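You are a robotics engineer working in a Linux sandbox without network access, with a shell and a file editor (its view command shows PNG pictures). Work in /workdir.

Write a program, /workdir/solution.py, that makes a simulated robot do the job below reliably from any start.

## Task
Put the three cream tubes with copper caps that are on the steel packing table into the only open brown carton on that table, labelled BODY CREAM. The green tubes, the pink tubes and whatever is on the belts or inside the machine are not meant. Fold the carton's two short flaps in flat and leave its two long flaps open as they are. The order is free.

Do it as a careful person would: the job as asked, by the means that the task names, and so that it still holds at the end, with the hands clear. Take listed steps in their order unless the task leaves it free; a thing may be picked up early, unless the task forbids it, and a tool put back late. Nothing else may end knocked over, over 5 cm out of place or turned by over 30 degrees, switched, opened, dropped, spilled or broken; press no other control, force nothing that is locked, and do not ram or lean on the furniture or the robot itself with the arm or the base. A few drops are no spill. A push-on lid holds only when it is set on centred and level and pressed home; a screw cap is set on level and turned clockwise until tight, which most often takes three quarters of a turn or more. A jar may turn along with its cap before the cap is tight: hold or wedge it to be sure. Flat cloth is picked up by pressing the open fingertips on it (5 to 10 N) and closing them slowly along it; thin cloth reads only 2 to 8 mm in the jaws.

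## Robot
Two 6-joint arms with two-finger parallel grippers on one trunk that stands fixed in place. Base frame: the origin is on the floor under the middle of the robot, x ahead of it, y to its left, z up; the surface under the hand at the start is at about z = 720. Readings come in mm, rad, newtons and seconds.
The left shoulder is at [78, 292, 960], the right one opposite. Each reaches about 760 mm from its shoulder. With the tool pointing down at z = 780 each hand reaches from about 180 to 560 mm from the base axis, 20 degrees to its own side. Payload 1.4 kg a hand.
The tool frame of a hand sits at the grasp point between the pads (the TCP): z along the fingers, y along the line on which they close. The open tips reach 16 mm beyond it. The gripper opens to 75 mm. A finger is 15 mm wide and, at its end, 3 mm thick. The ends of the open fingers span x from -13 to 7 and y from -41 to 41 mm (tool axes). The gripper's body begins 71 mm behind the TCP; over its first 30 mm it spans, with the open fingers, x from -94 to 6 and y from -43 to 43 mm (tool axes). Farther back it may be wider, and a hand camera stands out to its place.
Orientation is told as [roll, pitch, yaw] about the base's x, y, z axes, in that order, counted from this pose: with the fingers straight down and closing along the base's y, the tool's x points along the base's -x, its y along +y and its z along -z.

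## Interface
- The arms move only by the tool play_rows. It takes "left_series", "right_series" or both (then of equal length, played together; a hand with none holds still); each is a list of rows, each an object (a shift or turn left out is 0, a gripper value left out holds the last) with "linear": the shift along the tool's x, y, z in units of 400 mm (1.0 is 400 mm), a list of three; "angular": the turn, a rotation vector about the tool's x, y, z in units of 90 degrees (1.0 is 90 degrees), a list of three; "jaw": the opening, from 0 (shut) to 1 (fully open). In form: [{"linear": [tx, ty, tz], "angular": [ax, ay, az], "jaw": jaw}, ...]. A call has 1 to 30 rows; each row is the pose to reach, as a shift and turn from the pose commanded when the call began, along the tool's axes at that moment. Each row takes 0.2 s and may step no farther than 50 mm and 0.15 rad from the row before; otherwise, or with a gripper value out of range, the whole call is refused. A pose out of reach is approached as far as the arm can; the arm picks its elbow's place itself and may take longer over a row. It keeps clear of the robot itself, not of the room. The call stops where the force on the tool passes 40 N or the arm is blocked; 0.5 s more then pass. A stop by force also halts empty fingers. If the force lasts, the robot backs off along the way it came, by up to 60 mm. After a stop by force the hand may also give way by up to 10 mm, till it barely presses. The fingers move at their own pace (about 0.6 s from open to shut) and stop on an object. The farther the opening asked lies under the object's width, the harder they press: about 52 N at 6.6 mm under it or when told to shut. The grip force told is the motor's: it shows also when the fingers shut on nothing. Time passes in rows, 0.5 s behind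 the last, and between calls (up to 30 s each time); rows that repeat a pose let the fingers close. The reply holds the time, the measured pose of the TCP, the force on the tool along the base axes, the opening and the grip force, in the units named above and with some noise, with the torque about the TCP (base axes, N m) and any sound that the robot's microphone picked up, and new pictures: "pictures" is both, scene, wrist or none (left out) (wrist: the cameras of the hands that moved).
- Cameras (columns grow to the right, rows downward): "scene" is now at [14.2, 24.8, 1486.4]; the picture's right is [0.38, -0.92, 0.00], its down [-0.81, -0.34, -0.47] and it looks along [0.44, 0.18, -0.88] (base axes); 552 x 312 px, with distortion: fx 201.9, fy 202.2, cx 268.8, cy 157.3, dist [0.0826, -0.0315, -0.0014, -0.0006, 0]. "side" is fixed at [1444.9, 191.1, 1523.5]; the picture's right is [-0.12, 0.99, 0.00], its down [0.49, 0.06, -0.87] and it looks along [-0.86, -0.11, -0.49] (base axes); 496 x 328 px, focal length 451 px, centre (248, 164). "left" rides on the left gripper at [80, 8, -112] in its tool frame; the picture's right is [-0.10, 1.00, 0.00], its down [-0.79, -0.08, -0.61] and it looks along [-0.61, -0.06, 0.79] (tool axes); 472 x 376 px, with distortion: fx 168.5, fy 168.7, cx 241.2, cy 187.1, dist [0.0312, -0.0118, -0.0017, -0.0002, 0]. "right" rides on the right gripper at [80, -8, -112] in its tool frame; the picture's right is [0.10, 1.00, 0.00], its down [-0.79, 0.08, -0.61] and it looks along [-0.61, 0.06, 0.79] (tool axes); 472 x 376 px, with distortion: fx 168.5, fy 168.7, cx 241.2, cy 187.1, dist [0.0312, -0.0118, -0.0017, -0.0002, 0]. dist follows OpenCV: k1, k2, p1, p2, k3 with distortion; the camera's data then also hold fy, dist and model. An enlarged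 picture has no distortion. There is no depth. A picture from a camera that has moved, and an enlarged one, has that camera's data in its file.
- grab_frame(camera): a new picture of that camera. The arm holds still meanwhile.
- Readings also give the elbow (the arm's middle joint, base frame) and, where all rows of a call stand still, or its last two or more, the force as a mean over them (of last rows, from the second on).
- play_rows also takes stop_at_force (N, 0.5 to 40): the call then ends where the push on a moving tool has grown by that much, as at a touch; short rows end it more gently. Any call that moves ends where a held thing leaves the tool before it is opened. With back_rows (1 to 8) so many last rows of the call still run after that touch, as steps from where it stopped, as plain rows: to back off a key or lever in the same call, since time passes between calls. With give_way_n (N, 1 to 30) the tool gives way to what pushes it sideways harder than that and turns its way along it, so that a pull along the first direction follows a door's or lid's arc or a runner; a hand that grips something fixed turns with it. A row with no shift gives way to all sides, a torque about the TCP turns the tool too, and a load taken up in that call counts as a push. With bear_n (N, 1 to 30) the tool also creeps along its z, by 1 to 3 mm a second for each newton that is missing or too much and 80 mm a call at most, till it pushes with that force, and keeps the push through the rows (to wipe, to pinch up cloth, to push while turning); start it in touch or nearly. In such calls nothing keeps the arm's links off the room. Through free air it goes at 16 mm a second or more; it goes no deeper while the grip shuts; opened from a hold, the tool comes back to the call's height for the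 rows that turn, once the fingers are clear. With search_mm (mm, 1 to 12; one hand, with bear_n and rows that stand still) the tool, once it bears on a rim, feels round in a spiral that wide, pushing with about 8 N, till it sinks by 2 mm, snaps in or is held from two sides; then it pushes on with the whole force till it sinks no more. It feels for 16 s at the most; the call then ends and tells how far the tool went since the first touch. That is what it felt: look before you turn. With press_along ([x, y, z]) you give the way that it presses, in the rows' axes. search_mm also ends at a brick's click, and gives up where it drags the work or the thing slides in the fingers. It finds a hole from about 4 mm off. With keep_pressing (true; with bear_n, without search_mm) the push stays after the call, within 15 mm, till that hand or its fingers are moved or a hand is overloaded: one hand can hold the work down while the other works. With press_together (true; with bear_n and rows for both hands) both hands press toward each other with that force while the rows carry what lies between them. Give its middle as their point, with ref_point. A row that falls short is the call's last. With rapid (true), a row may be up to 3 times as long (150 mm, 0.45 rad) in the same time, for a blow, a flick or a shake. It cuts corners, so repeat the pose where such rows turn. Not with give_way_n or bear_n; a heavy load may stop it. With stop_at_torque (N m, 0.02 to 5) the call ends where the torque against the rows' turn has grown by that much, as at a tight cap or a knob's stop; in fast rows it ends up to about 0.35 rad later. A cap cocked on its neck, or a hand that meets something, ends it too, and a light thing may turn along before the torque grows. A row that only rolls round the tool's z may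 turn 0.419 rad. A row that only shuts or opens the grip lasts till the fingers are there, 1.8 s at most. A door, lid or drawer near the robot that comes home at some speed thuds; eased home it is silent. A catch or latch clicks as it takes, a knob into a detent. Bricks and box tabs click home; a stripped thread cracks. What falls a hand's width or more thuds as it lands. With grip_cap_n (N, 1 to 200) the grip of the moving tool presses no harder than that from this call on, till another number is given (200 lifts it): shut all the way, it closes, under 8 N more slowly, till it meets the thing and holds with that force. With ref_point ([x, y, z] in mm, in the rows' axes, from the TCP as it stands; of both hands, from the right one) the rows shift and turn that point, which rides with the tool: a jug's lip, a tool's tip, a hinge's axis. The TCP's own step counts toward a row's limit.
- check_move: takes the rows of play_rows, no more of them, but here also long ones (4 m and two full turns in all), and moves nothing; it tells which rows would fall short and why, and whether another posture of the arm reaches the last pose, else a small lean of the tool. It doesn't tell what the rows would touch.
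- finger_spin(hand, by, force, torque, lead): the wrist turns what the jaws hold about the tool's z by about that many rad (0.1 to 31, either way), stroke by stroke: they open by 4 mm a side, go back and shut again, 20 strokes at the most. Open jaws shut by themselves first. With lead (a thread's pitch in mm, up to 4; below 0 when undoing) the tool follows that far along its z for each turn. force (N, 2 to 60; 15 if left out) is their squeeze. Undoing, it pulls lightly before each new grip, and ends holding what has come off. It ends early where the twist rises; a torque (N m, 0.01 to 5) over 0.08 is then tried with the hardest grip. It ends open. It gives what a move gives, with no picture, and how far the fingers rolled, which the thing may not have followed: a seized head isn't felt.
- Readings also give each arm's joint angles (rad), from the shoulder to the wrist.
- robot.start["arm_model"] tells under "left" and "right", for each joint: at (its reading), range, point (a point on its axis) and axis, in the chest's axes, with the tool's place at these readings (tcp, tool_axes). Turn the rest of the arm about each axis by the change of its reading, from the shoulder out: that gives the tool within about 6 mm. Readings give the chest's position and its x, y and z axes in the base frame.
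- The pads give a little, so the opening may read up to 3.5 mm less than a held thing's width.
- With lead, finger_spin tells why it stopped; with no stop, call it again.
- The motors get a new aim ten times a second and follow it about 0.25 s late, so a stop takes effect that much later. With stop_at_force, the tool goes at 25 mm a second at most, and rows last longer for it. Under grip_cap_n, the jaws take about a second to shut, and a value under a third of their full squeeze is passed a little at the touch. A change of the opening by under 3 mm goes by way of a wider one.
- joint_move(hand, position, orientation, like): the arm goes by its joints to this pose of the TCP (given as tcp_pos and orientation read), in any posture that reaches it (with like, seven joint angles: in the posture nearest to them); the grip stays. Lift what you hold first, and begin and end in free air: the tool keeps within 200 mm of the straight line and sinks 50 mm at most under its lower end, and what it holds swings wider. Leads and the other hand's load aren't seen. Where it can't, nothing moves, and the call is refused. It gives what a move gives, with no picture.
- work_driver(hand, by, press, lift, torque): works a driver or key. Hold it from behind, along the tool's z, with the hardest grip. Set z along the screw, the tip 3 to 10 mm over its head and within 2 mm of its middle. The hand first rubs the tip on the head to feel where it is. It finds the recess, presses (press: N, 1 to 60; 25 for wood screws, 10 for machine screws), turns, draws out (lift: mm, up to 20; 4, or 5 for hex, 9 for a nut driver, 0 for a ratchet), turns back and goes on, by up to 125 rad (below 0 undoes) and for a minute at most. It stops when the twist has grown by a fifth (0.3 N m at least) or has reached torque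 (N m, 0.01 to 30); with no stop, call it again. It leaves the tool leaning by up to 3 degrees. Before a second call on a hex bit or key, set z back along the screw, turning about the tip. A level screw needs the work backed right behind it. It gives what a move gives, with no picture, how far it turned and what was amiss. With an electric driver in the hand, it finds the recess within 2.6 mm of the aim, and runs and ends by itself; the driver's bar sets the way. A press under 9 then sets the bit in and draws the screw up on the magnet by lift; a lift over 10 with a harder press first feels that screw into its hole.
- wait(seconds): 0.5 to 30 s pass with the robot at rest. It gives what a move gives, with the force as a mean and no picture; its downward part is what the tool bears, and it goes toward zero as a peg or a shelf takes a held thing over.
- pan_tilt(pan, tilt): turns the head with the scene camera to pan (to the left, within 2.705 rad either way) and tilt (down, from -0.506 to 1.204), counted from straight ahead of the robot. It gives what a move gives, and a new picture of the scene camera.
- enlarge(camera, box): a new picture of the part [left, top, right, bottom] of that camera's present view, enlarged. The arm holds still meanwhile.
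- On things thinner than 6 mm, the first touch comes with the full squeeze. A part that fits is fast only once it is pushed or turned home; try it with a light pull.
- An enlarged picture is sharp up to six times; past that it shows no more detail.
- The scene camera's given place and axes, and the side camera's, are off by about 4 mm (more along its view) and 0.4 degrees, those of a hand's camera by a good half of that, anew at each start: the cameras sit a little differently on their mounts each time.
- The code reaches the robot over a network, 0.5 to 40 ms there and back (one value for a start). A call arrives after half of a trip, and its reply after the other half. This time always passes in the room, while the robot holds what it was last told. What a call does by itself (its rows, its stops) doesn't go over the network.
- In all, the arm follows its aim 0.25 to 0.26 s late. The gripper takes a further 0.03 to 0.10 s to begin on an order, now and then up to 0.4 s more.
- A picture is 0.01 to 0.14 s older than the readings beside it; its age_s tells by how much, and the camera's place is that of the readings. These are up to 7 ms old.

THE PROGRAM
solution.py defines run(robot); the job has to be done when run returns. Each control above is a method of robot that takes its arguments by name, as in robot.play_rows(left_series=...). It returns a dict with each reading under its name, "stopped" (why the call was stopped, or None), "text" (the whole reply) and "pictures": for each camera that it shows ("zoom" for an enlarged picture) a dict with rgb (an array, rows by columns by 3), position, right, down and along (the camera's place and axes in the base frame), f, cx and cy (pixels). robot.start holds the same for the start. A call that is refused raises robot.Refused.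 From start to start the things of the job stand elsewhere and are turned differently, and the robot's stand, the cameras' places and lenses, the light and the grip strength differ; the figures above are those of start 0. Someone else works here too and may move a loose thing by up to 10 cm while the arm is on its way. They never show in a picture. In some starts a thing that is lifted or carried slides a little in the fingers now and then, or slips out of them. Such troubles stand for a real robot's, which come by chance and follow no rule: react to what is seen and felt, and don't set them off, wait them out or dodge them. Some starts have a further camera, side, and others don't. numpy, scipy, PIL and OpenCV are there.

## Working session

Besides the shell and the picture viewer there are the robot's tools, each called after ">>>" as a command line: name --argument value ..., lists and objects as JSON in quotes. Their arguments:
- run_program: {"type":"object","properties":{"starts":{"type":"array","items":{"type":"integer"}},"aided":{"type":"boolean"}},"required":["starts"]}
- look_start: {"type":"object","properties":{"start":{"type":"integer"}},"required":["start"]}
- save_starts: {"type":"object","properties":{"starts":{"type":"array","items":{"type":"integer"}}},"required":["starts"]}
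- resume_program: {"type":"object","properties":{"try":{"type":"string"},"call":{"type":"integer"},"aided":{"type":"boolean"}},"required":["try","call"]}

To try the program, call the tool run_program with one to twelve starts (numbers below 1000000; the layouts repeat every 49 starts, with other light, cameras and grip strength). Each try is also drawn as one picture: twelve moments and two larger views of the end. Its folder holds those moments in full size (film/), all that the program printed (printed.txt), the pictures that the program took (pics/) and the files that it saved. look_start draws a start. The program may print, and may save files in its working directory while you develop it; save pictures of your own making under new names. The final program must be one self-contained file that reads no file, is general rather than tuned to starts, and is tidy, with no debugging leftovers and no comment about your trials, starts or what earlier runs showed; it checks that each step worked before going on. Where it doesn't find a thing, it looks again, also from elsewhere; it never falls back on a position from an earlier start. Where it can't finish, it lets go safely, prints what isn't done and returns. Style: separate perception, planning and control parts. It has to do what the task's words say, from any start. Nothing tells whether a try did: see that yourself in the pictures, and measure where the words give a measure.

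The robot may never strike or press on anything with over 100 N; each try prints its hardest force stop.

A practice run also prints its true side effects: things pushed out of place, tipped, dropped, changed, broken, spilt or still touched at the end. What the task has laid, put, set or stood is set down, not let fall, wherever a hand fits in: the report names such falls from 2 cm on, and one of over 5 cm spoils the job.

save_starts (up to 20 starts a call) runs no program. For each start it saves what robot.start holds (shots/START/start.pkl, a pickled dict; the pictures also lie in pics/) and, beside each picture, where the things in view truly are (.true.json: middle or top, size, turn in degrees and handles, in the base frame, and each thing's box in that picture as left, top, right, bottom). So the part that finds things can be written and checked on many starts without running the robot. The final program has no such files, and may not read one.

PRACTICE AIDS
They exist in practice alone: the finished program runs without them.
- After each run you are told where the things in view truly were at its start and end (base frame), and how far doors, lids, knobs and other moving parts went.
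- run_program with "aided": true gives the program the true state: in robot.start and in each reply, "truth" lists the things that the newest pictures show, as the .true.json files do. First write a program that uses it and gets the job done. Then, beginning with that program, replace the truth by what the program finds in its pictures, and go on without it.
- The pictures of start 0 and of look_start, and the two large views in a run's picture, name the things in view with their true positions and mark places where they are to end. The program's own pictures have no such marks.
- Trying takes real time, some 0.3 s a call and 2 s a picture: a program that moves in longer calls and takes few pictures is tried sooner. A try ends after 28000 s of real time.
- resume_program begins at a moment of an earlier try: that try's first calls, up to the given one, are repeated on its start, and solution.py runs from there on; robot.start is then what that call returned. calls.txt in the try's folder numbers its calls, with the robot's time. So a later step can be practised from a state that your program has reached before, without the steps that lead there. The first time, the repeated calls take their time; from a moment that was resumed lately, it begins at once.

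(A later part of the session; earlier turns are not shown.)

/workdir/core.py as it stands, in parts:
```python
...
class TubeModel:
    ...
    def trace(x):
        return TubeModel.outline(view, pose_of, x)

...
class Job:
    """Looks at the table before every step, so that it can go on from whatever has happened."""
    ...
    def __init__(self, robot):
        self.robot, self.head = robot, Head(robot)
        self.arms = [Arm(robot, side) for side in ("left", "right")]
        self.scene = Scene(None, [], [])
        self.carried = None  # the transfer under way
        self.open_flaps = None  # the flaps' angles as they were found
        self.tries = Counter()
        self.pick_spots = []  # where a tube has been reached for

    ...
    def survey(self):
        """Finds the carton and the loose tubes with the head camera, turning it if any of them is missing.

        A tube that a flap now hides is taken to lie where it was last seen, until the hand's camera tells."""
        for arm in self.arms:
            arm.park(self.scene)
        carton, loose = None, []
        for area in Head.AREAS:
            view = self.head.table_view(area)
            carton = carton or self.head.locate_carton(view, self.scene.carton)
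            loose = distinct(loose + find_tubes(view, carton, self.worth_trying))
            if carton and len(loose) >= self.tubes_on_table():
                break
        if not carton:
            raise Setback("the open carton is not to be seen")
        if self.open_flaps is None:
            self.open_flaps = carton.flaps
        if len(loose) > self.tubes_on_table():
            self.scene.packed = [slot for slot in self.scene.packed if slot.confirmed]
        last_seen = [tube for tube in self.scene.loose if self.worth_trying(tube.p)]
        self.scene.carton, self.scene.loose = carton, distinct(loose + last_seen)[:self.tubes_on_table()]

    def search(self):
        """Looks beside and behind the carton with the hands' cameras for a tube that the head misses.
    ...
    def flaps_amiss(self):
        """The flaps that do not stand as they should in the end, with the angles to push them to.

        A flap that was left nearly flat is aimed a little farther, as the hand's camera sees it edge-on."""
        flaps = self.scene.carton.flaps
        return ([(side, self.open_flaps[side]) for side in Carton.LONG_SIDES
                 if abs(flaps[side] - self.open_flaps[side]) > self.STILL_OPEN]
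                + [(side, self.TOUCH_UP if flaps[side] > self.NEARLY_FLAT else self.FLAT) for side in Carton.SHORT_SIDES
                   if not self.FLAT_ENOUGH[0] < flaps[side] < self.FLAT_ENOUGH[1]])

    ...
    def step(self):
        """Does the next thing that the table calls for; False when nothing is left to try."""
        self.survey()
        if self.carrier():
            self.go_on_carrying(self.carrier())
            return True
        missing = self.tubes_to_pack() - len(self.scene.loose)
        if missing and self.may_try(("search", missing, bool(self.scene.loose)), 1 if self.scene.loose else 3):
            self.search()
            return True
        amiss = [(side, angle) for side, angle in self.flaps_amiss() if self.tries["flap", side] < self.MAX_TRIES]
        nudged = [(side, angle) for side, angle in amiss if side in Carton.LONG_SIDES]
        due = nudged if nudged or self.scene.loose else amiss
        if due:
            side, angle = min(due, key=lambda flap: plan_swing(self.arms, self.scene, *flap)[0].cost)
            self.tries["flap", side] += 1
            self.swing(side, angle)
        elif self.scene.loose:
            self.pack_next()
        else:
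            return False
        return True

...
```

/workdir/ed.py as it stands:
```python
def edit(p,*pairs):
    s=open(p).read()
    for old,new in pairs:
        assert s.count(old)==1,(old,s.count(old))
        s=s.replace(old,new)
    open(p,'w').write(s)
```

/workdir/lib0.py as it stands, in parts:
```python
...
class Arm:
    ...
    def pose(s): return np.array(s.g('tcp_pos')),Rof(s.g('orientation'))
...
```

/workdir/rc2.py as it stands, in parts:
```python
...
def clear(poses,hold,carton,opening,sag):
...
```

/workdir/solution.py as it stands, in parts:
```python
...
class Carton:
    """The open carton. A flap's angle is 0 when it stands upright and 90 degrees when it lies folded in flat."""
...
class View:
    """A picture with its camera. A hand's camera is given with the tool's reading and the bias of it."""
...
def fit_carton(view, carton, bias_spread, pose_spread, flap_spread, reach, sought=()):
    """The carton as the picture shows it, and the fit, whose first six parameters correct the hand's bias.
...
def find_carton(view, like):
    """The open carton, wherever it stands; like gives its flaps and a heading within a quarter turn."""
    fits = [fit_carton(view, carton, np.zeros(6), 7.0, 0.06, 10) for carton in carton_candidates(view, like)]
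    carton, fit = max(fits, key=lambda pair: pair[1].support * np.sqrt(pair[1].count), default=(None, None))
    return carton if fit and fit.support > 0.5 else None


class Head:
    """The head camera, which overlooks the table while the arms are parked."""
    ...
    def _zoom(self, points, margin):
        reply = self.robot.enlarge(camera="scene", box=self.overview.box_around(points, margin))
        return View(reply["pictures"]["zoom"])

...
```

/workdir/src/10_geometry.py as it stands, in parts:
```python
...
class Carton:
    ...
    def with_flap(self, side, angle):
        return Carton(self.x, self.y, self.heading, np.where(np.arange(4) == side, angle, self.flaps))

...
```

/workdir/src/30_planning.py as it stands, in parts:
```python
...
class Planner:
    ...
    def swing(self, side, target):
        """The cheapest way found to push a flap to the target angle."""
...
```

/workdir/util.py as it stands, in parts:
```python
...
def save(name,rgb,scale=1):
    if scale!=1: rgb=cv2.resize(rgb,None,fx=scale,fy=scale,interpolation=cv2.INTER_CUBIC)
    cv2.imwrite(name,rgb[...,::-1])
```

```bash
cd /workdir && ls; cat runs/032_start358/pics/008_zoom.json | head -c 900; echo; cat runs/032_start358/pics/120_right.json | head -c 900; cat summ.sh; cat dev_log.py
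```

```text
__pycache__
a.out
b.out
build.py
c1.py
c2.py
c2_core.pkl
c2_core_bg.pkl
c3.py
c4.py
cal1.py
cal2.py
core.py
core_bg.py
core_old.py
d1.py
d2.py
d3.py
d4.py
d5.py
d6.py
d7.py
d8.py
d9.py
dev_aided.py
dev_head.py
dev_log.py
dev_probe.py
dev_probe2.py
dev_x1.py
dev_x2.py
dev_x3.py
ed.py
ends.py
f1.out
f1.pkl
f1.py
f2.py
f3.py
f4.py
f5.py
f6.py
f6a.out
f6b.out
fe.py
h1.py
h2.py
h3.py
hooks.py
hooks2.py
k1.py
k2.py
k3.py
l1.py
l2.py
lib0.py
logs.py
m1.py
m2.py
m2_0.pkl
m2_1.pkl
m3.py
m4.py
m5.py
m6.py
m6_0.pkl
m6_1.pkl
m7.py
m8.py
mont.py
o1.txt
o2.txt
p1.py
p2.py
pics
pt.py
rc1.py
rc2.py
rc3.py
rc4.py
rc5.py
runs
shots
solution.py
solution_devlog_031.py
solution_final_a.py
src
src_bak_020
start0
summ.sh
t1.py
t2.py
t3.py
t4.py
t5.py
t5bg.py
t6.py
t7.out
t7.py
t7bg.py
t8.py
t9.py
tr.sh
util.py
v
w1.py
w2.py
w2_0.pkl
w2_1.pkl
w3.py
w4.py
w5.py
w6.py
{"position": [25.5, 0.9, 1489.8], "right": [0.0132, -0.9999, 0.0], "down": [-0.8417, -0.0111, -0.5399], "along": [0.5399, 0.0071, -0.8417], "f": 809.9, "cx": 438.5, "cy": 197.2, "age_s": 0.032}
{"position": [524.4, -344.8, 827.2], "right": [-0.9955, -0.0865, -0.0383], "down": [-0.0651, 0.3334, 0.9405], "along": [-0.0686, 0.9388, -0.3376], "f": 168.5, "cx": 241.2, "cy": 187.1, "fy": 168.7, "dist": [0.0312, -0.0118, -0.0017, -0.0002, 0], "model": "radial", "age_s": 0.053}#!/bin/bash
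# summ.sh runprefix : one block per try
for d in runs/$1*; do echo "== $d"; grep -h "^PLAN\|descent cost\|lowered\|^Looking\|adapted\|REFUSED\|^Not done\|^The " $d/trace.txt | sed -E 's/^PLAN.* (left|right) cost ([0-9]+).*flip (.).*slot ([^ ]+).*/|P\1 \2 f\3 \4/; s/ +descent cost ([0-9]+).*/d\1/; s/ +lowered.* ([0-9.]+) *\].*/z\1/; s/ +adapted cost ([0-9]+).*/|S\1/' | tr '\n' ' '; echo; done
import pickle,time,sys,traceback
LOG=[]; MOVES=[]; TAG=['']
np.set_printoptions(precision=1,suppress=True,linewidth=200)
def _things(r,name): return [t for t in r.get('truth',[]) if name in t['name']]
_play=Arm._play
def _play2(self,commands,opening=None,**o):
    before=self.command
    try: _play(self,commands,opening,**o)
    finally:
        MOVES.append((self.side,[(c.p,c.R) for c in [before]+commands],{k:v for k,v in self.reply.items() if k not in('pictures','truth')}))
        extra=[l for l in self.reply['text'].split('\n') if 'heard' in l or 'reach' in l]
        print(f"      {sys._getframe(2).f_code.co_name} {self.side} t={self.reply['clock']} p={self.where().p} lag={self.lag()[:3]} o={self.opening()} {self.reply['stopped'] or ''} {extra or ''}")
Arm._play=_play2
class Spy:
    def __init__(self,robot): self._r=robot; self.job=None
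    def __getattr__(self,n):
        f=getattr(self._r,n)
        if n not in('grab_frame','enlarge','pan_tilt'): return f
        def g(**k):
            r=f(**k); arm=[a for a in self.job.arms if a.side==k.get('camera')]; arm=arm[0] if arm else None
            names=[x.name for x in traceback.extract_stack()[-6:-1]]
            c=self.job.scene.carton
            LOG.append(dict(tag='/'.join(x for x in names if x not in('step','work','run','w','view','_zoom','<module>','_run')),pic=list(r['pictures'].values())[0],truth=r.get('truth',[]),side=arm.side if arm else None,
              tool=(arm.reading().p,arm.reading().R) if arm else None,opening=arm.opening() if arm else None,bias=arm.bias if arm else None,
              hold=(arm.hold.p,arm.hold.R) if arm and arm.hold is not None else None,carton=(c.x,c.y,c.heading,c.flaps) if c else None))
            if r.get('truth') and (arm or 'measure' in LOG[-1]['tag']):
                print('         TRUE',[(t['name'][:5],t['now']) for t in _things(r,'carton flap')],[t['centre'] for t in _things(r,'cardboard')+_things(r,'body cream')])
            return r
        return g
def _wrap(owner,name,fmt):
    f=getattr(owner,name) if owner else globals()[name]
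    def w(*a,**k):
        t=time.process_time(); r=f(*a,**k); s=fmt(r,*a)
        if s: print(s,f'({time.process_time()-t:.1f}s)' if time.process_time()-t>1 else '')
        return r
    if owner: setattr(owner,name,w)
    else: globals()[name]=w
_wrap(None,'fit_carton',lambda r,*a: f"   #{len(LOG)-1} carton {r[0].pose.p[:2]} {np.degrees(r[0].heading):.1f} flaps {np.degrees(r[0].flaps)} +-{np.degrees(r[1].error[9:11])} bias {a[0].bias+r[1].x[:6]} sup {r[1].support:.2f}/{r[1].count}")
_wrap(None,'fit_lying_tube',lambda r,*a: f"   #{len(LOG)-1} tube {r[0].p[:2]} {np.degrees(r[0].heading()):.1f} bias {a[0].bias+r[1].x[:6]} sup {r[1].support:.2f}/{r[1].count}")
_wrap(None,'fit_held_tube',lambda r,*a: f"   #{len(LOG)-1} held d={r[1].x[6:]} tip {r[0].inward(Hand.TIP[None])[0]} sup {r[1].support:.2f}/{r[1].count}")
_wrap(None,'carton_filling',lambda r,*a: f"   filling {r:.2f}")
_wrap(None,'plan_transfer',lambda r,*a: f"PLAN flaps {np.degrees(a[1].carton.flaps[:2])} {r[1].side} cost {r[0].cost:.0f} tube {r[0].tube.p[:2]} flip {r[0].grasp.flipped} place {r[0].grasp.place:.0f} pitch {np.degrees(r[0].grasp.pitch):.0f} tilt {np.degrees(r[0].grasp.tilt):.0f} slot {r[0].slot.lane:.0f}/{r[0].slot.lift:.0f}/{r[0].slot.cap_end}")
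_wrap(None,'plan_swing',lambda r,*a: f"SWINGPLAN side {a[2]} to {np.degrees(a[3]):.0f} {r[1].side} cost {r[0].cost:.0f}")
_wrap(Planner,'adapt_swing',lambda r,*a: f"   adapted cost {r.cost:.0f}")
_wrap(Job,'push_flap',lambda r,*a: '' if r else '   PUSH REFUSED')
_wrap(Planner,'descent',lambda r,*a: f"   descent cost {r[0]:.0f} rest {a[0].carton.pose.inward((r[3]@a[1]).p[None])[0]}")
_wrap(Job,'survey',lambda r,j: f"SURVEY carton {j.scene.carton.pose.p[:2]} {np.degrees(j.scene.carton.heading):.1f} flaps {np.degrees(j.scene.carton.flaps)} loose {[t.p[:2].round().tolist() for t in j.scene.loose]} packed {[(round(t.lane),round(t.lift),t.cap_end) for t in j.scene.packed]}")
_wrap(Arm,'lower',lambda r,a,*b: f"   lowered: tube at {(a.where()@a.hold).p}")
_init=Job.__init__
def _init2(self,robot): robot.job=self; _init(self,robot)
Job.__init__=_init2
_run=run
def run(robot):
    out=sys.stdout; f=open('trace.txt','w'); keep=[]
    class T:
        def write(self,s):
            f.write(s)
            if s.startswith(('Looking','Done','Not done','The ')): keep.append(s)
        def flush(self): f.flush()
    sys.stdout=T()
    try: _run(Spy(robot))
    finally:
        sys.stdout=out; f.close(); print('\n'.join(keep)); pickle.dump((LOG,MOVES),open('log.pkl','wb'))
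```

```bash
cd /workdir && cat > z1.py <<'E'
import json,sys,glob,numpy as np
from PIL import Image
import solution as S
np.set_printoptions(precision=1,suppress=True,linewidth=200)
def load(p):
    d=json.load(open(p.replace('.png','.json'))); d['rgb']=np.array(Image.open(p).convert('RGB')); return d
run=sys.argv[1]; zs=sorted(glob.glob(f'runs/{run}/pics/*_zoom.png'))
c=S.find_carton(S.View(load(zs[0])),S.Carton(0.,0.,0.))
for z in zs:
    d=load(z)
    if d['f']<600: continue
    c2,fit=S.fit_carton(S.View(d),c,S.Head.SPREAD,6.0,0.07,16,sought=range(4))
    if fit.support>.65: c=c2
    print(z[-12:],c2.pose.p[:2],round(np.degrees(c2.heading),1),np.degrees(c2.flaps),np.degrees(fit.error[9:]),round(fit.support,2))
E
python3 z1.py 032_start358
```

```text
008_zoom.png [495.9 154.5] 28.9 [-33.4 -34.3 -35.  -35. ] [2.9 0.8 0.9 1.2] 0.86
023_zoom.png [496.7 154.7] 29.0 [-33.3 -34.7 -35.1 -35.3] [2.9 0.8 0.9 1.2] 0.88
059_zoom.png [497.5 154.4] 28.2 [-33.3 -34.6 -35.  -35.1] [2.9 0.8 0.9 1.1] 0.87
080_zoom.png [498.3 154.8] 28.2 [-33.4 -75.4 -35.3 -35.4] [2.9 1.2 0.9 1.2] 0.88
115_zoom.png [498.8 154.9] 28.2 [-33.5 -75.6 -35.5 -35.5] [2.9 1.2 0.9 1.2] 0.88
149_zoom.png [494.4 152.1] 27.8 [-34.  -82.3 -35.  -45.1] [3.  1.6 0.9 1.7] 0.75
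173_zoom.png [496.7 153.3] 27.8 [ 88.3 -85.2 -35.3 -48.5] [1.2 1.6 0.9 1.5] 0.87
197_zoom.png [497.3 153.6] 27.8 [ 88.3  90.8 -35.2 -49.5] [1.2 1.3 0.9 1.5] 0.9
```

```bash
cd /workdir && python3 - <<'E'
from PIL import Image
import json
ns=['118_right','120_right','124_right','126_right','129_right','143_right']
W,H=472,376
m=Image.new('RGB',(W*3,H*2))
for i,n in enumerate(ns):
    m.paste(Image.open(f'runs/032_start358/pics/{n}.png'),(i%3*W,i//3*H))
    d=json.load(open(f'runs/032_start358/pics/{n}.json')); print(n,d['position'],d['along'])
m.save('v/m358.png')
E
```

```text
118_right [514.3, -370.7, 881.3] [-0.0505, 0.9482, -0.3137]
120_right [524.4, -344.8, 827.2] [-0.0686, 0.9388, -0.3376]
124_right [516.5, -359.6, 863.9] [-0.0716, 0.9352, -0.3468]
126_right [351.8, 59.1, 971.5] [0.8712, 0.4212, -0.2522]
129_right [347.9, 70.8, 926.8] [0.8894, 0.353, -0.2904]
143_right [345.2, 69.1, 975.6] [0.8813, 0.3922, -0.2636]
```

View /workdir/v/m358.png

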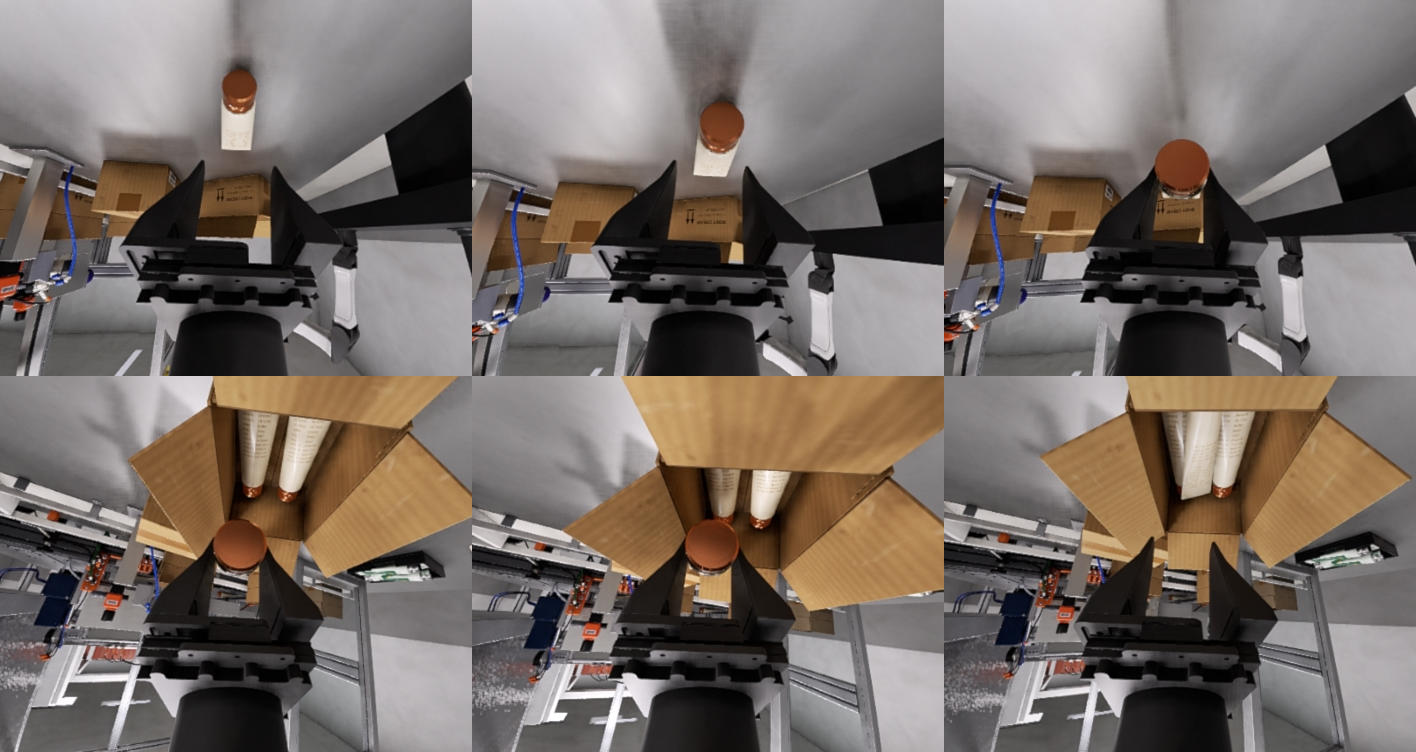

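```bash
cd /workdir && python3 - <<'E'
import glob,re,numpy as np
dev=[]
for f in sorted(glob.glob('runs/02[4789]*/trace.txt')+glob.glob('runs/03[01]*/trace.txt')):
    fl=[np.array(re.search(r'flaps \[(.*?)\]',l).group(1).split(),float) for l in open(f) if l.startswith('SURVEY')]
    fl=np.array(fl); d=np.abs(fl[:,2:]-fl[0,2:]).max(); dev.append(d)
    if d>2.5: print(f,round(d,1),fl[0,2:],fl[:,2:].min(0),fl[:,2:].max(0))
print(len(dev),np.percentile(dev,[50,90,95]))
E
grep -n "STILL_OPEN" src/*.py; sed -n 1,80p hooks2.py; cat build.py
```

```text
runs/024_start244/trace.txt 5.0 [-38.1 -38.3] [-38.3 -38.4] [-38.1 -33.3]
runs/027_start295/trace.txt 10.7 [-35.6 -24.9] [-39.3 -35.6] [-35.6 -22.7]
runs/027_start299/trace.txt 57.8 [-37.  -34.2] [-41.7 -92. ] [-37.  -33.3]
runs/027_start301/trace.txt 2.7 [-36.2 -37.6] [-36.2 -40.3] [-35.9 -37.6]
runs/027_start302/trace.txt 2.9 [-38.2 -36.5] [-41.1 -36.7] [-38.1 -36.4]
runs/028_start295/trace.txt 7.7 [-36.  -28.1] [-37.4 -35.8] [-36.  -28.1]
runs/028_start299/trace.txt 3.3 [-37.  -33.4] [-40.3 -35.4] [-37.  -33.4]
runs/029_start316/trace.txt 2.7 [-35.3 -36.6] [-35.4 -39.3] [-34.9 -36.6]
runs/029_start318/trace.txt 71.6 [-35.8 -36.3] [-35.8 -36.5] [-35.5  35.3]
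runs/030_start331/trace.txt 2.6 [-35.4 -35.1] [-38.  -35.2] [-35.4 -34.8]
runs/031_start348/trace.txt 3.2 [-36.8 -35.4] [-40.  -35.4] [-36.8 -34.6]
67 [0.9  3.02 6.89]
src/50_job.py:18:    ON_TARGET, FLAT_ENOUGH, STILL_OPEN = np.radians(2.5), np.radians([87.5, 100.0]), np.radians(18.0)
src/50_job.py:275:                 if abs(flaps[side] - self.open_flaps[side]) > self.STILL_OPEN]
N=Counter()
_aim=Job.aim_at_carton
def aim(self,arm,look,flaps=()):
    r=_aim(self,arm,look,flaps)
    if arm.hold is not None and not N['done']:
        n=len(self.scene.packed); which=int(self.scene.carton.x+self.scene.carton.y)%1
        if n==N['tube'] and (look is self.FIRST_LOOK)==N['hover']:
            N['done']=1; print('Looking HOOK drop',n,N['hover'],(arm.where()@arm.hold).p)
            arm.set_jaws(58.0)
    return r
Job.aim_at_carton=aim
_run2=run
def run(robot):
    N.clear(); k=int(abs(robot.start['left_tcp_pos'][0])*10)
    N['tube']=k%3; N['hover']=(k//3)%3>0
    _run2(robot)
import glob,sys
def source():
    return '\n\n'.join(open(f).read().rstrip('\n')+'\n' for f in sorted(glob.glob('/workdir/src/*.py')))
if __name__=='__main__':
    s=source()
    open('/workdir/core.py','w').write(s)
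    if len(sys.argv)>1:
        if sys.argv[1]!='final': s+='\n\n'+open(sys.argv[1]).read()
        open('/workdir/solution.py','w').write(s)
```

```bash
cd /workdir && python3 - <<'E'
from ed import edit
edit('src/50_job.py',
("np.radians([87.5, 100.0]), np.radians(18.0)","np.radians([87.5, 100.0]), np.radians(9.0)"),
("self.open_flaps = None  # the flaps' angles as they were found","self.open_angle = None  # the angle at which the flaps were found"),
("""        if self.open_flaps is None:
            self.open_flaps = carton.flaps
""","""        if self.open_angle is None:
            self.open_angle = np.median(carton.flaps)  # they stand alike, but one seen edge-on is hard to measure
"""),
("""        return ([(side, self.open_flaps[side]) for side in Carton.LONG_SIDES
                 if abs(flaps[side] - self.open_flaps[side]) > self.STILL_OPEN]
""","""        return ([(side, self.open_angle) for side in Carton.LONG_SIDES
                 if abs(flaps[side] - self.open_angle) > self.STILL_OPEN]
"""),
("""        nudged = [(side, angle) for side, angle in amiss if side in Carton.LONG_SIDES]
        due = nudged if nudged or self.scene.loose else amiss
""","""        in_the_way = [(side, angle) for side, angle in amiss if angle < min(self.scene.carton.flaps[side], 0)]
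        due = in_the_way if in_the_way or self.scene.loose else amiss
"""))
E
grep -n "open_flaps\|open_angle" src/*.py; python3 build.py dev_log.py; awk 'length>120' core.py
```

```text
src/50_job.py:28:        self.open_angle = None  # the angle at which the flaps were found
src/50_job.py:66:        if self.open_angle is None:
src/50_job.py:67:            self.open_angle = np.median(carton.flaps)  # they stand alike, but one seen edge-on is hard to measure
src/50_job.py:274:        return ([(side, self.open_angle) for side in Carton.LONG_SIDES
src/50_job.py:275:                 if abs(flaps[side] - self.open_angle) > self.STILL_OPEN]
```

>>> run_program --starts '[358,295,299]'

```text
start 358: the program ran to its end; ended at 321 s after 161 calls; force stops 0; side effects: none; picture: runs/033_start358/film.png
truly, at the start (base frame, mm): body cream tube middle [430.0, 404.0, 730.0], turned 0.0 degrees; cardboard carton middle [496.0, 160.0, 777.0], turned 29.0 degrees; body cream tube middle [370.0, -156.0, 730.0], turned 0.0 degrees; body cream tube middle [510.0, -156.0, 730.0], turned 0.0 degrees; left carton flap middle [398.0, 105.0, 859.0], turned to -35.0 degrees (shut 90.0, open 0.0); right carton flap middle [594.0, 215.0, 859.0], turned to -35.0 degrees (shut 90.0, open 0.0); tube cap middle [370.0, -236.0, 740.0], turned 0.0 degrees; tube cap middle [510.0, -235.0, 740.0], turned 0.0 degrees; back carton flap middle [453.0, 237.0, 862.0], turned to -35.0 degrees (shut 90.0, open 0.0); rubber stamp middle [470.0, -530.0, 759.0], turned -85.0 degrees; carton belt button middle [630.0, -445.0, 791.0], slid to -0.0 (shut 0.0, open 4.0); lot card middle [335.0, -560.0, 721.0], turned -90.0 degrees; front carton flap middle [539.0, 83.0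, 862.0], turned to -35.0 degrees (shut 90.0, open 0.0); tray belt button middle [630.0, -505.0, 791.0], slid to -0.0 (shut 0.0, open 4.0); tube cap middle [430.0, 325.0, 740.0], turned 0.0 degrees; tube belt button middle [630.0, -565.0, 791.0], slid to -0.0 (shut 0.0, open 4.0)
truly, at the end (base frame, mm): body cream tube middle [515.0, 122.0, 736.0], turned 117.0 degrees; cardboard carton middle [497.0, 159.0, 777.0], turned 28.0 degrees; body cream tube middle [475.0, 189.0, 736.0], turned 116.0 degrees; body cream tube middle [502.0, 165.0, 746.0], turned -59.0 degrees; left carton flap middle [444.0, 130.0, 830.0], turned to 91.8 degrees (shut 90.0, open 0.0); right carton flap middle [550.0, 187.0, 832.0], turned to 88.6 degrees (shut 90.0, open 0.0); lot card middle [335.0, -560.0, 721.0], turned -90.0 degrees; tube cap middle [337.0, 727.0, 740.0], turned 178.0 degrees; rubber stamp middle [470.0, -530.0, 759.0], turned -85.0 degrees; ink pad middle [460.0, -645.0, 728.0], turned -90.0 degrees; back carton flap middle [455.0, 237.0, 862.0], turned to -34.9 degrees (shut 90.0, open 0.0); foot balm tube middle [340.0, 806.0, 730.0], turned 178.0 degrees
truly, parts that move: left carton flap turns from 90 (shut) to 0 (open) degrees: -35 at the start, -75.2 to 92 on the way, 91.8 at the end; right carton flap turns from 90 (shut) to 0 (open) degrees: -35 at the start, -35 to 88.6 on the way, 88.6 at the end; back carton flap turns from 90 (shut) to 0 (open) degrees: -35 at the start, -35 to -34.9 on the way, -34.9 at the end; carton belt button slides from 0 (shut) to 4 (open) mm: -0 at the start, -0 to -0 on the way, -0 at the end; front carton flap turns from 90 (shut) to 0 (open) degrees: -35 at the start, -35 to -34.7 on the way, -34.7 at the end; tray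 belt button slides from 0 (shut) to 4 (open) mm: -0 at the start, -0 to -0 on the way, -0 at the end; tube belt button slides from 0 (shut) to 4 (open) mm: -0 at the start, -0 to -0 on the way, -0 at the end; belt speed switch turns from -40 (shut) to 40 (open) degrees: -40 at the start, -40 to -40 on the way, -40 at the end
Done: three tubes packed, both short flaps folded in.

start 295: the program ran to its end; ended at 336 s after 173 calls; force stops 0; side effects: none; picture: runs/033_start295/film.png
truly, at the start (base frame, mm): body cream tube middle [430.0, 354.0, 730.0], turned 0.0 degrees; cardboard carton middle [457.0, 103.0, 777.0], turned -75.0 degrees; body cream tube middle [370.0, -207.0, 730.0], turned 0.0 degrees; body cream tube middle [510.0, -206.0, 730.0], turned 0.0 degrees; left carton flap middle [427.0, 212.0, 859.0], turned to -35.0 degrees (shut 90.0, open 0.0); right carton flap middle [487.0, -6.0, 859.0], turned to -35.0 degrees (shut 90.0, open 0.0); front carton flap middle [372.0, 79.0, 862.0], turned to -35.0 degrees (shut 90.0, open 0.0); tube cap middle [338.0, 677.0, 740.0], turned 178.0 degrees; tube cap middle [370.0, -286.0, 740.0], turned 0.0 degrees; back carton flap middle [543.0, 127.0, 862.0], turned to -35.0 degrees (shut 90.0, open 0.0); foot balm tube middle [340.0, 756.0, 730.0], turned 178.0 degrees; tube cap middle [430.0, 275.0, 740.0], turned 0.0 degrees; tube cap middle [510.0, -285.0, 740.0], turned 0.0 degrees; foot balm tube middle [410.0, 754.0, 730.0], turned -6.0 degrees; tube cap middle [538.0, 679.0, 755.0], turned 90.0 degrees
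truly, at the end (base frame, mm): body cream tube middle [437.0, 90.0, 736.0], turned -170.0 degrees; cardboard carton middle [457.0, 103.0, 777.0], turned -74.0 degrees; body cream tube middle [466.0, 105.0, 759.0], turned 14.0 degrees; body cream tube middle [487.0, 104.0, 736.0], turned -164.0 degrees; left carton flap middle [441.0, 161.0, 831.0], turned to 90.4 degrees (shut 90.0, open 0.0); right carton flap middle [473.0, 45.0, 832.0], turned to 88.7 degrees (shut 90.0, open 0.0); lot card middle [335.0, -610.0, 721.0], turned -90.0 degrees; tube cap middle [338.0, 677.0, 740.0], turned 178.0 degrees; rubber stamp middle [470.0, -580.0, 759.0], turned -85.0 degrees; foot balm tube middle [340.0, 756.0, 730.0], turned 178.0 degrees; ink pad middle [460.0, -695.0, 728.0], turned -90.0 degrees; foot balm tube middle [410.0, 754.0, 730.0], turned -6.0 degrees
truly, parts that move: left carton flap turns from 90 (shut) to 0 (open) degrees: -35 at the start, -77.8 to 90.4 on the way, 90.4 at the end; right carton flap turns from 90 (shut) to 0 (open) degrees: -35 at the start, -38.4 to 88.9 on the way, 88.7 at the end; front carton flap turns from 90 (shut) to 0 (open) degrees: -35 at the start, -35 to -34.9 on the way, -34.9 at the end; back carton flap turns from 90 (shut) to 0 (open) degrees: -35 at the start, -35 to -34.9 on the way, -34.9 at the end; carton belt button slides from 0 (shut) to 4 (open) mm: -0 at the start, -0 to -0 on the way, -0 at the end; tray belt button slides from 0 (shut) to 4 (open) mm: -0 at the start, -0 to -0 on the way, -0 at the end; belt speed switch turns from -40 (shut) to 40 (open) degrees: -40 at the start, -40 to -40 on the way, -40 at the end; front folder spindle knob turns from 0 (shut) to 180 (open) degrees: 0 at the start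, 0 to 0 on the way, 0 at the end
Looking again: the tube slipped out of the right hand
Done: three tubes packed, both short flaps folded in.

start 299: the program ran to its end; ended at 279 s after 138 calls; force stops 0; side effects: none; picture: runs/033_start299/film.png
truly, at the start (base frame, mm): body cream tube middle [480.0, 354.0, 730.0], turned 0.0 degrees; cardboard carton middle [524.0, 27.0, 777.0], turned -84.0 degrees; body cream tube middle [420.0, -207.0, 730.0], turned 0.0 degrees; body cream tube middle [560.0, -206.0, 730.0], turned 0.0 degrees; left carton flap middle [512.0, 139.0, 859.0], turned to -35.0 degrees (shut 90.0, open 0.0); right carton flap middle [536.0, -85.0, 859.0], turned to -35.0 degrees (shut 90.0, open 0.0); front carton flap middle [436.0, 17.0, 862.0], turned to -35.0 degrees (shut 90.0, open 0.0); tube cap middle [420.0, -286.0, 740.0], turned 0.0 degrees; back carton flap middle [612.0, 37.0, 862.0], turned to -35.0 degrees (shut 90.0, open 0.0); tube cap middle [480.0, 275.0, 740.0], turned 0.0 degrees
truly, at the end (base frame, mm): body cream tube middle [495.0, 34.0, 736.0], turned 7.0 degrees; cardboard carton middle [523.0, 27.0, 777.0], turned -83.0 degrees; body cream tube middle [537.0, 16.0, 757.0], turned -154.0 degrees; body cream tube middle [548.0, 22.0, 736.0], turned -173.0 degrees; left carton flap middle [516.0, 86.0, 833.0], turned to 88.1 degrees (shut 90.0, open 0.0); right carton flap middle [530.0, -33.0, 831.0], turned to 90.7 degrees (shut 90.0, open 0.0); lot card middle [385.0, -610.0, 721.0], turned -90.0 degrees; tube cap middle [388.0, 677.0, 740.0], turned 178.0 degrees; foot balm tube middle [390.0, 756.0, 730.0], turned 178.0 degrees; rubber stamp middle [520.0, -580.0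, 759.0], turned -85.0 degrees; ink pad middle [510.0, -695.0, 728.0], turned -90.0 degrees
truly, parts that move: left carton flap turns from 90 (shut) to 0 (open) degrees: -35 at the start, -35 to 88.3 on the way, 88.1 at the end; right carton flap turns from 90 (shut) to 0 (open) degrees: -35 at the start, -35 to 90.7 on the way, 90.7 at the end; front carton flap turns from 90 (shut) to 0 (open) degrees: -35 at the start, -35 to -34.9 on the way, -34.9 at the end; back carton flap turns from 90 (shut) to 0 (open) degrees: -35 at the start, -35 to -34.9 on the way, -34.9 at the end; carton belt button slides from 0 (shut) to 4 (open) mm: -0 at the start, -0 to -0 on the way, -0 at the end; tray belt button slides from 0 (shut) to 4 (open) mm: -0 at the start, -0 to -0 on the way, -0 at the end; belt speed switch turns from -40 (shut) to 40 (open) degrees: -40 at the start, -40 to -40 on the way, -40 at the end
Done: three tubes packed, both short flaps folded in.
```

```bash
cd /workdir && ./summ.sh 033; grep -h "^SURVEY" runs/033_start295/trace.txt | cut -c1-90; cat dev_log.py > dev_x4.py; cat >> dev_x4.py <<'E'

N=Counter()
_survey=Job.survey
def survey(self):
    _survey(self)
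    if len(self.scene.packed)==3 and not N['done']:
        N['done']=1; side=2+N['k']%2; target=np.radians(-50-12*(N['k']//2%2))
        try: self.swing(side,target)
        except Setback as e: print('Looking HOOK failed',e)
        print('Looking HOOK pushed',side,round(np.degrees(target)),np.degrees(self.scene.carton.flaps))
        self.scene.carton=self.scene.carton.with_flap(side,self.open_angle)
        _survey(self)
Job.survey=survey
_run2=run
def run(robot):
    N.clear(); N['k']=int(abs(robot.start['left_tcp_pos'][0])*10)
    _run2(robot)
E
python3 build.py dev_x4.py
```

```text
== runs/033_start295
|Pright 12 fF 34/0/1 d8 d10 d9 z743. |Pleft 34 fT -34/0/0 |Pleft 32 fT -34/0/0 |Pleft 9 fF -34/0/1 |S0 |Pleft 9 fF -34/0/1 d11 d16 d15 z767.5 |Pright 12 fF 0/41/0 Looking again: the tube slipped out of the right hand |Pright 12 fF 0/41/0 d9 d8 d8 z775.3 |S3 |S10 
== runs/033_start299
|Pright 10 fF 34/0/1 d8 d9 d9 z741. |Pleft 37 fF -34/0/0 |Pleft 31 fF -34/0/0 |Pleft 31 fF -34/0/0 d36 d35 d34 z775. |Pright 5 fF 0/40/1 d7 d4 d4 z774.8 |S3 |S3 
== runs/033_start358
|Pleft 25 fT -34/0/0 d9 d7 d7 z743.1 |Pleft 49 fT 34/0/0 |Pleft 49 fT 34/0/0 |Pleft 25 fT 34/0/0 |S0 |Pleft 26 fT 34/0/0 d9 d9 d9 z744.9 |Pright 20 fF 0/18/1 d40 d8 d8 z778.7 |S9 |S12 
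SURVEY carton [457.6 107.4] -74.4 flaps [-36.1 -36.  -36.1 -28. ] loose [[373.0, -208.0], 
SURVEY carton [457.3 107.3] -74.4 flaps [-36.  -35.8 -37.5 -35.6] loose [[373.0, -208.0], 
SURVEY carton [457.6 107.3] -74.3 flaps [-36.  -78.5 -37.1 -30.1] loose [[373.0, -208.0], 
SURVEY carton [457.  107.1] -74.3 flaps [-35.7 -78.4 -37.5 -35.6] loose [[373.0, -208.0]] 
SURVEY carton [456.9 107. ] -74.3 flaps [-35.6 -78.6 -37.5 -35.6] loose [[360.0, -207.0]] 
SURVEY carton [456.7 107. ] -74.3 flaps [-38.3 -78.8 -35.6 -35.7] loose [] packed [(21, 0,
SURVEY carton [456.7 106.9] -74.2 flaps [ 89.5 -78.8 -35.7 -35.5] loose [] packed [(21, 0,
SURVEY carton [456.1 107. ] -74.3 flaps [ 89.4  90.8 -35.5 -35.3] loose [] packed [(21, 0,
```

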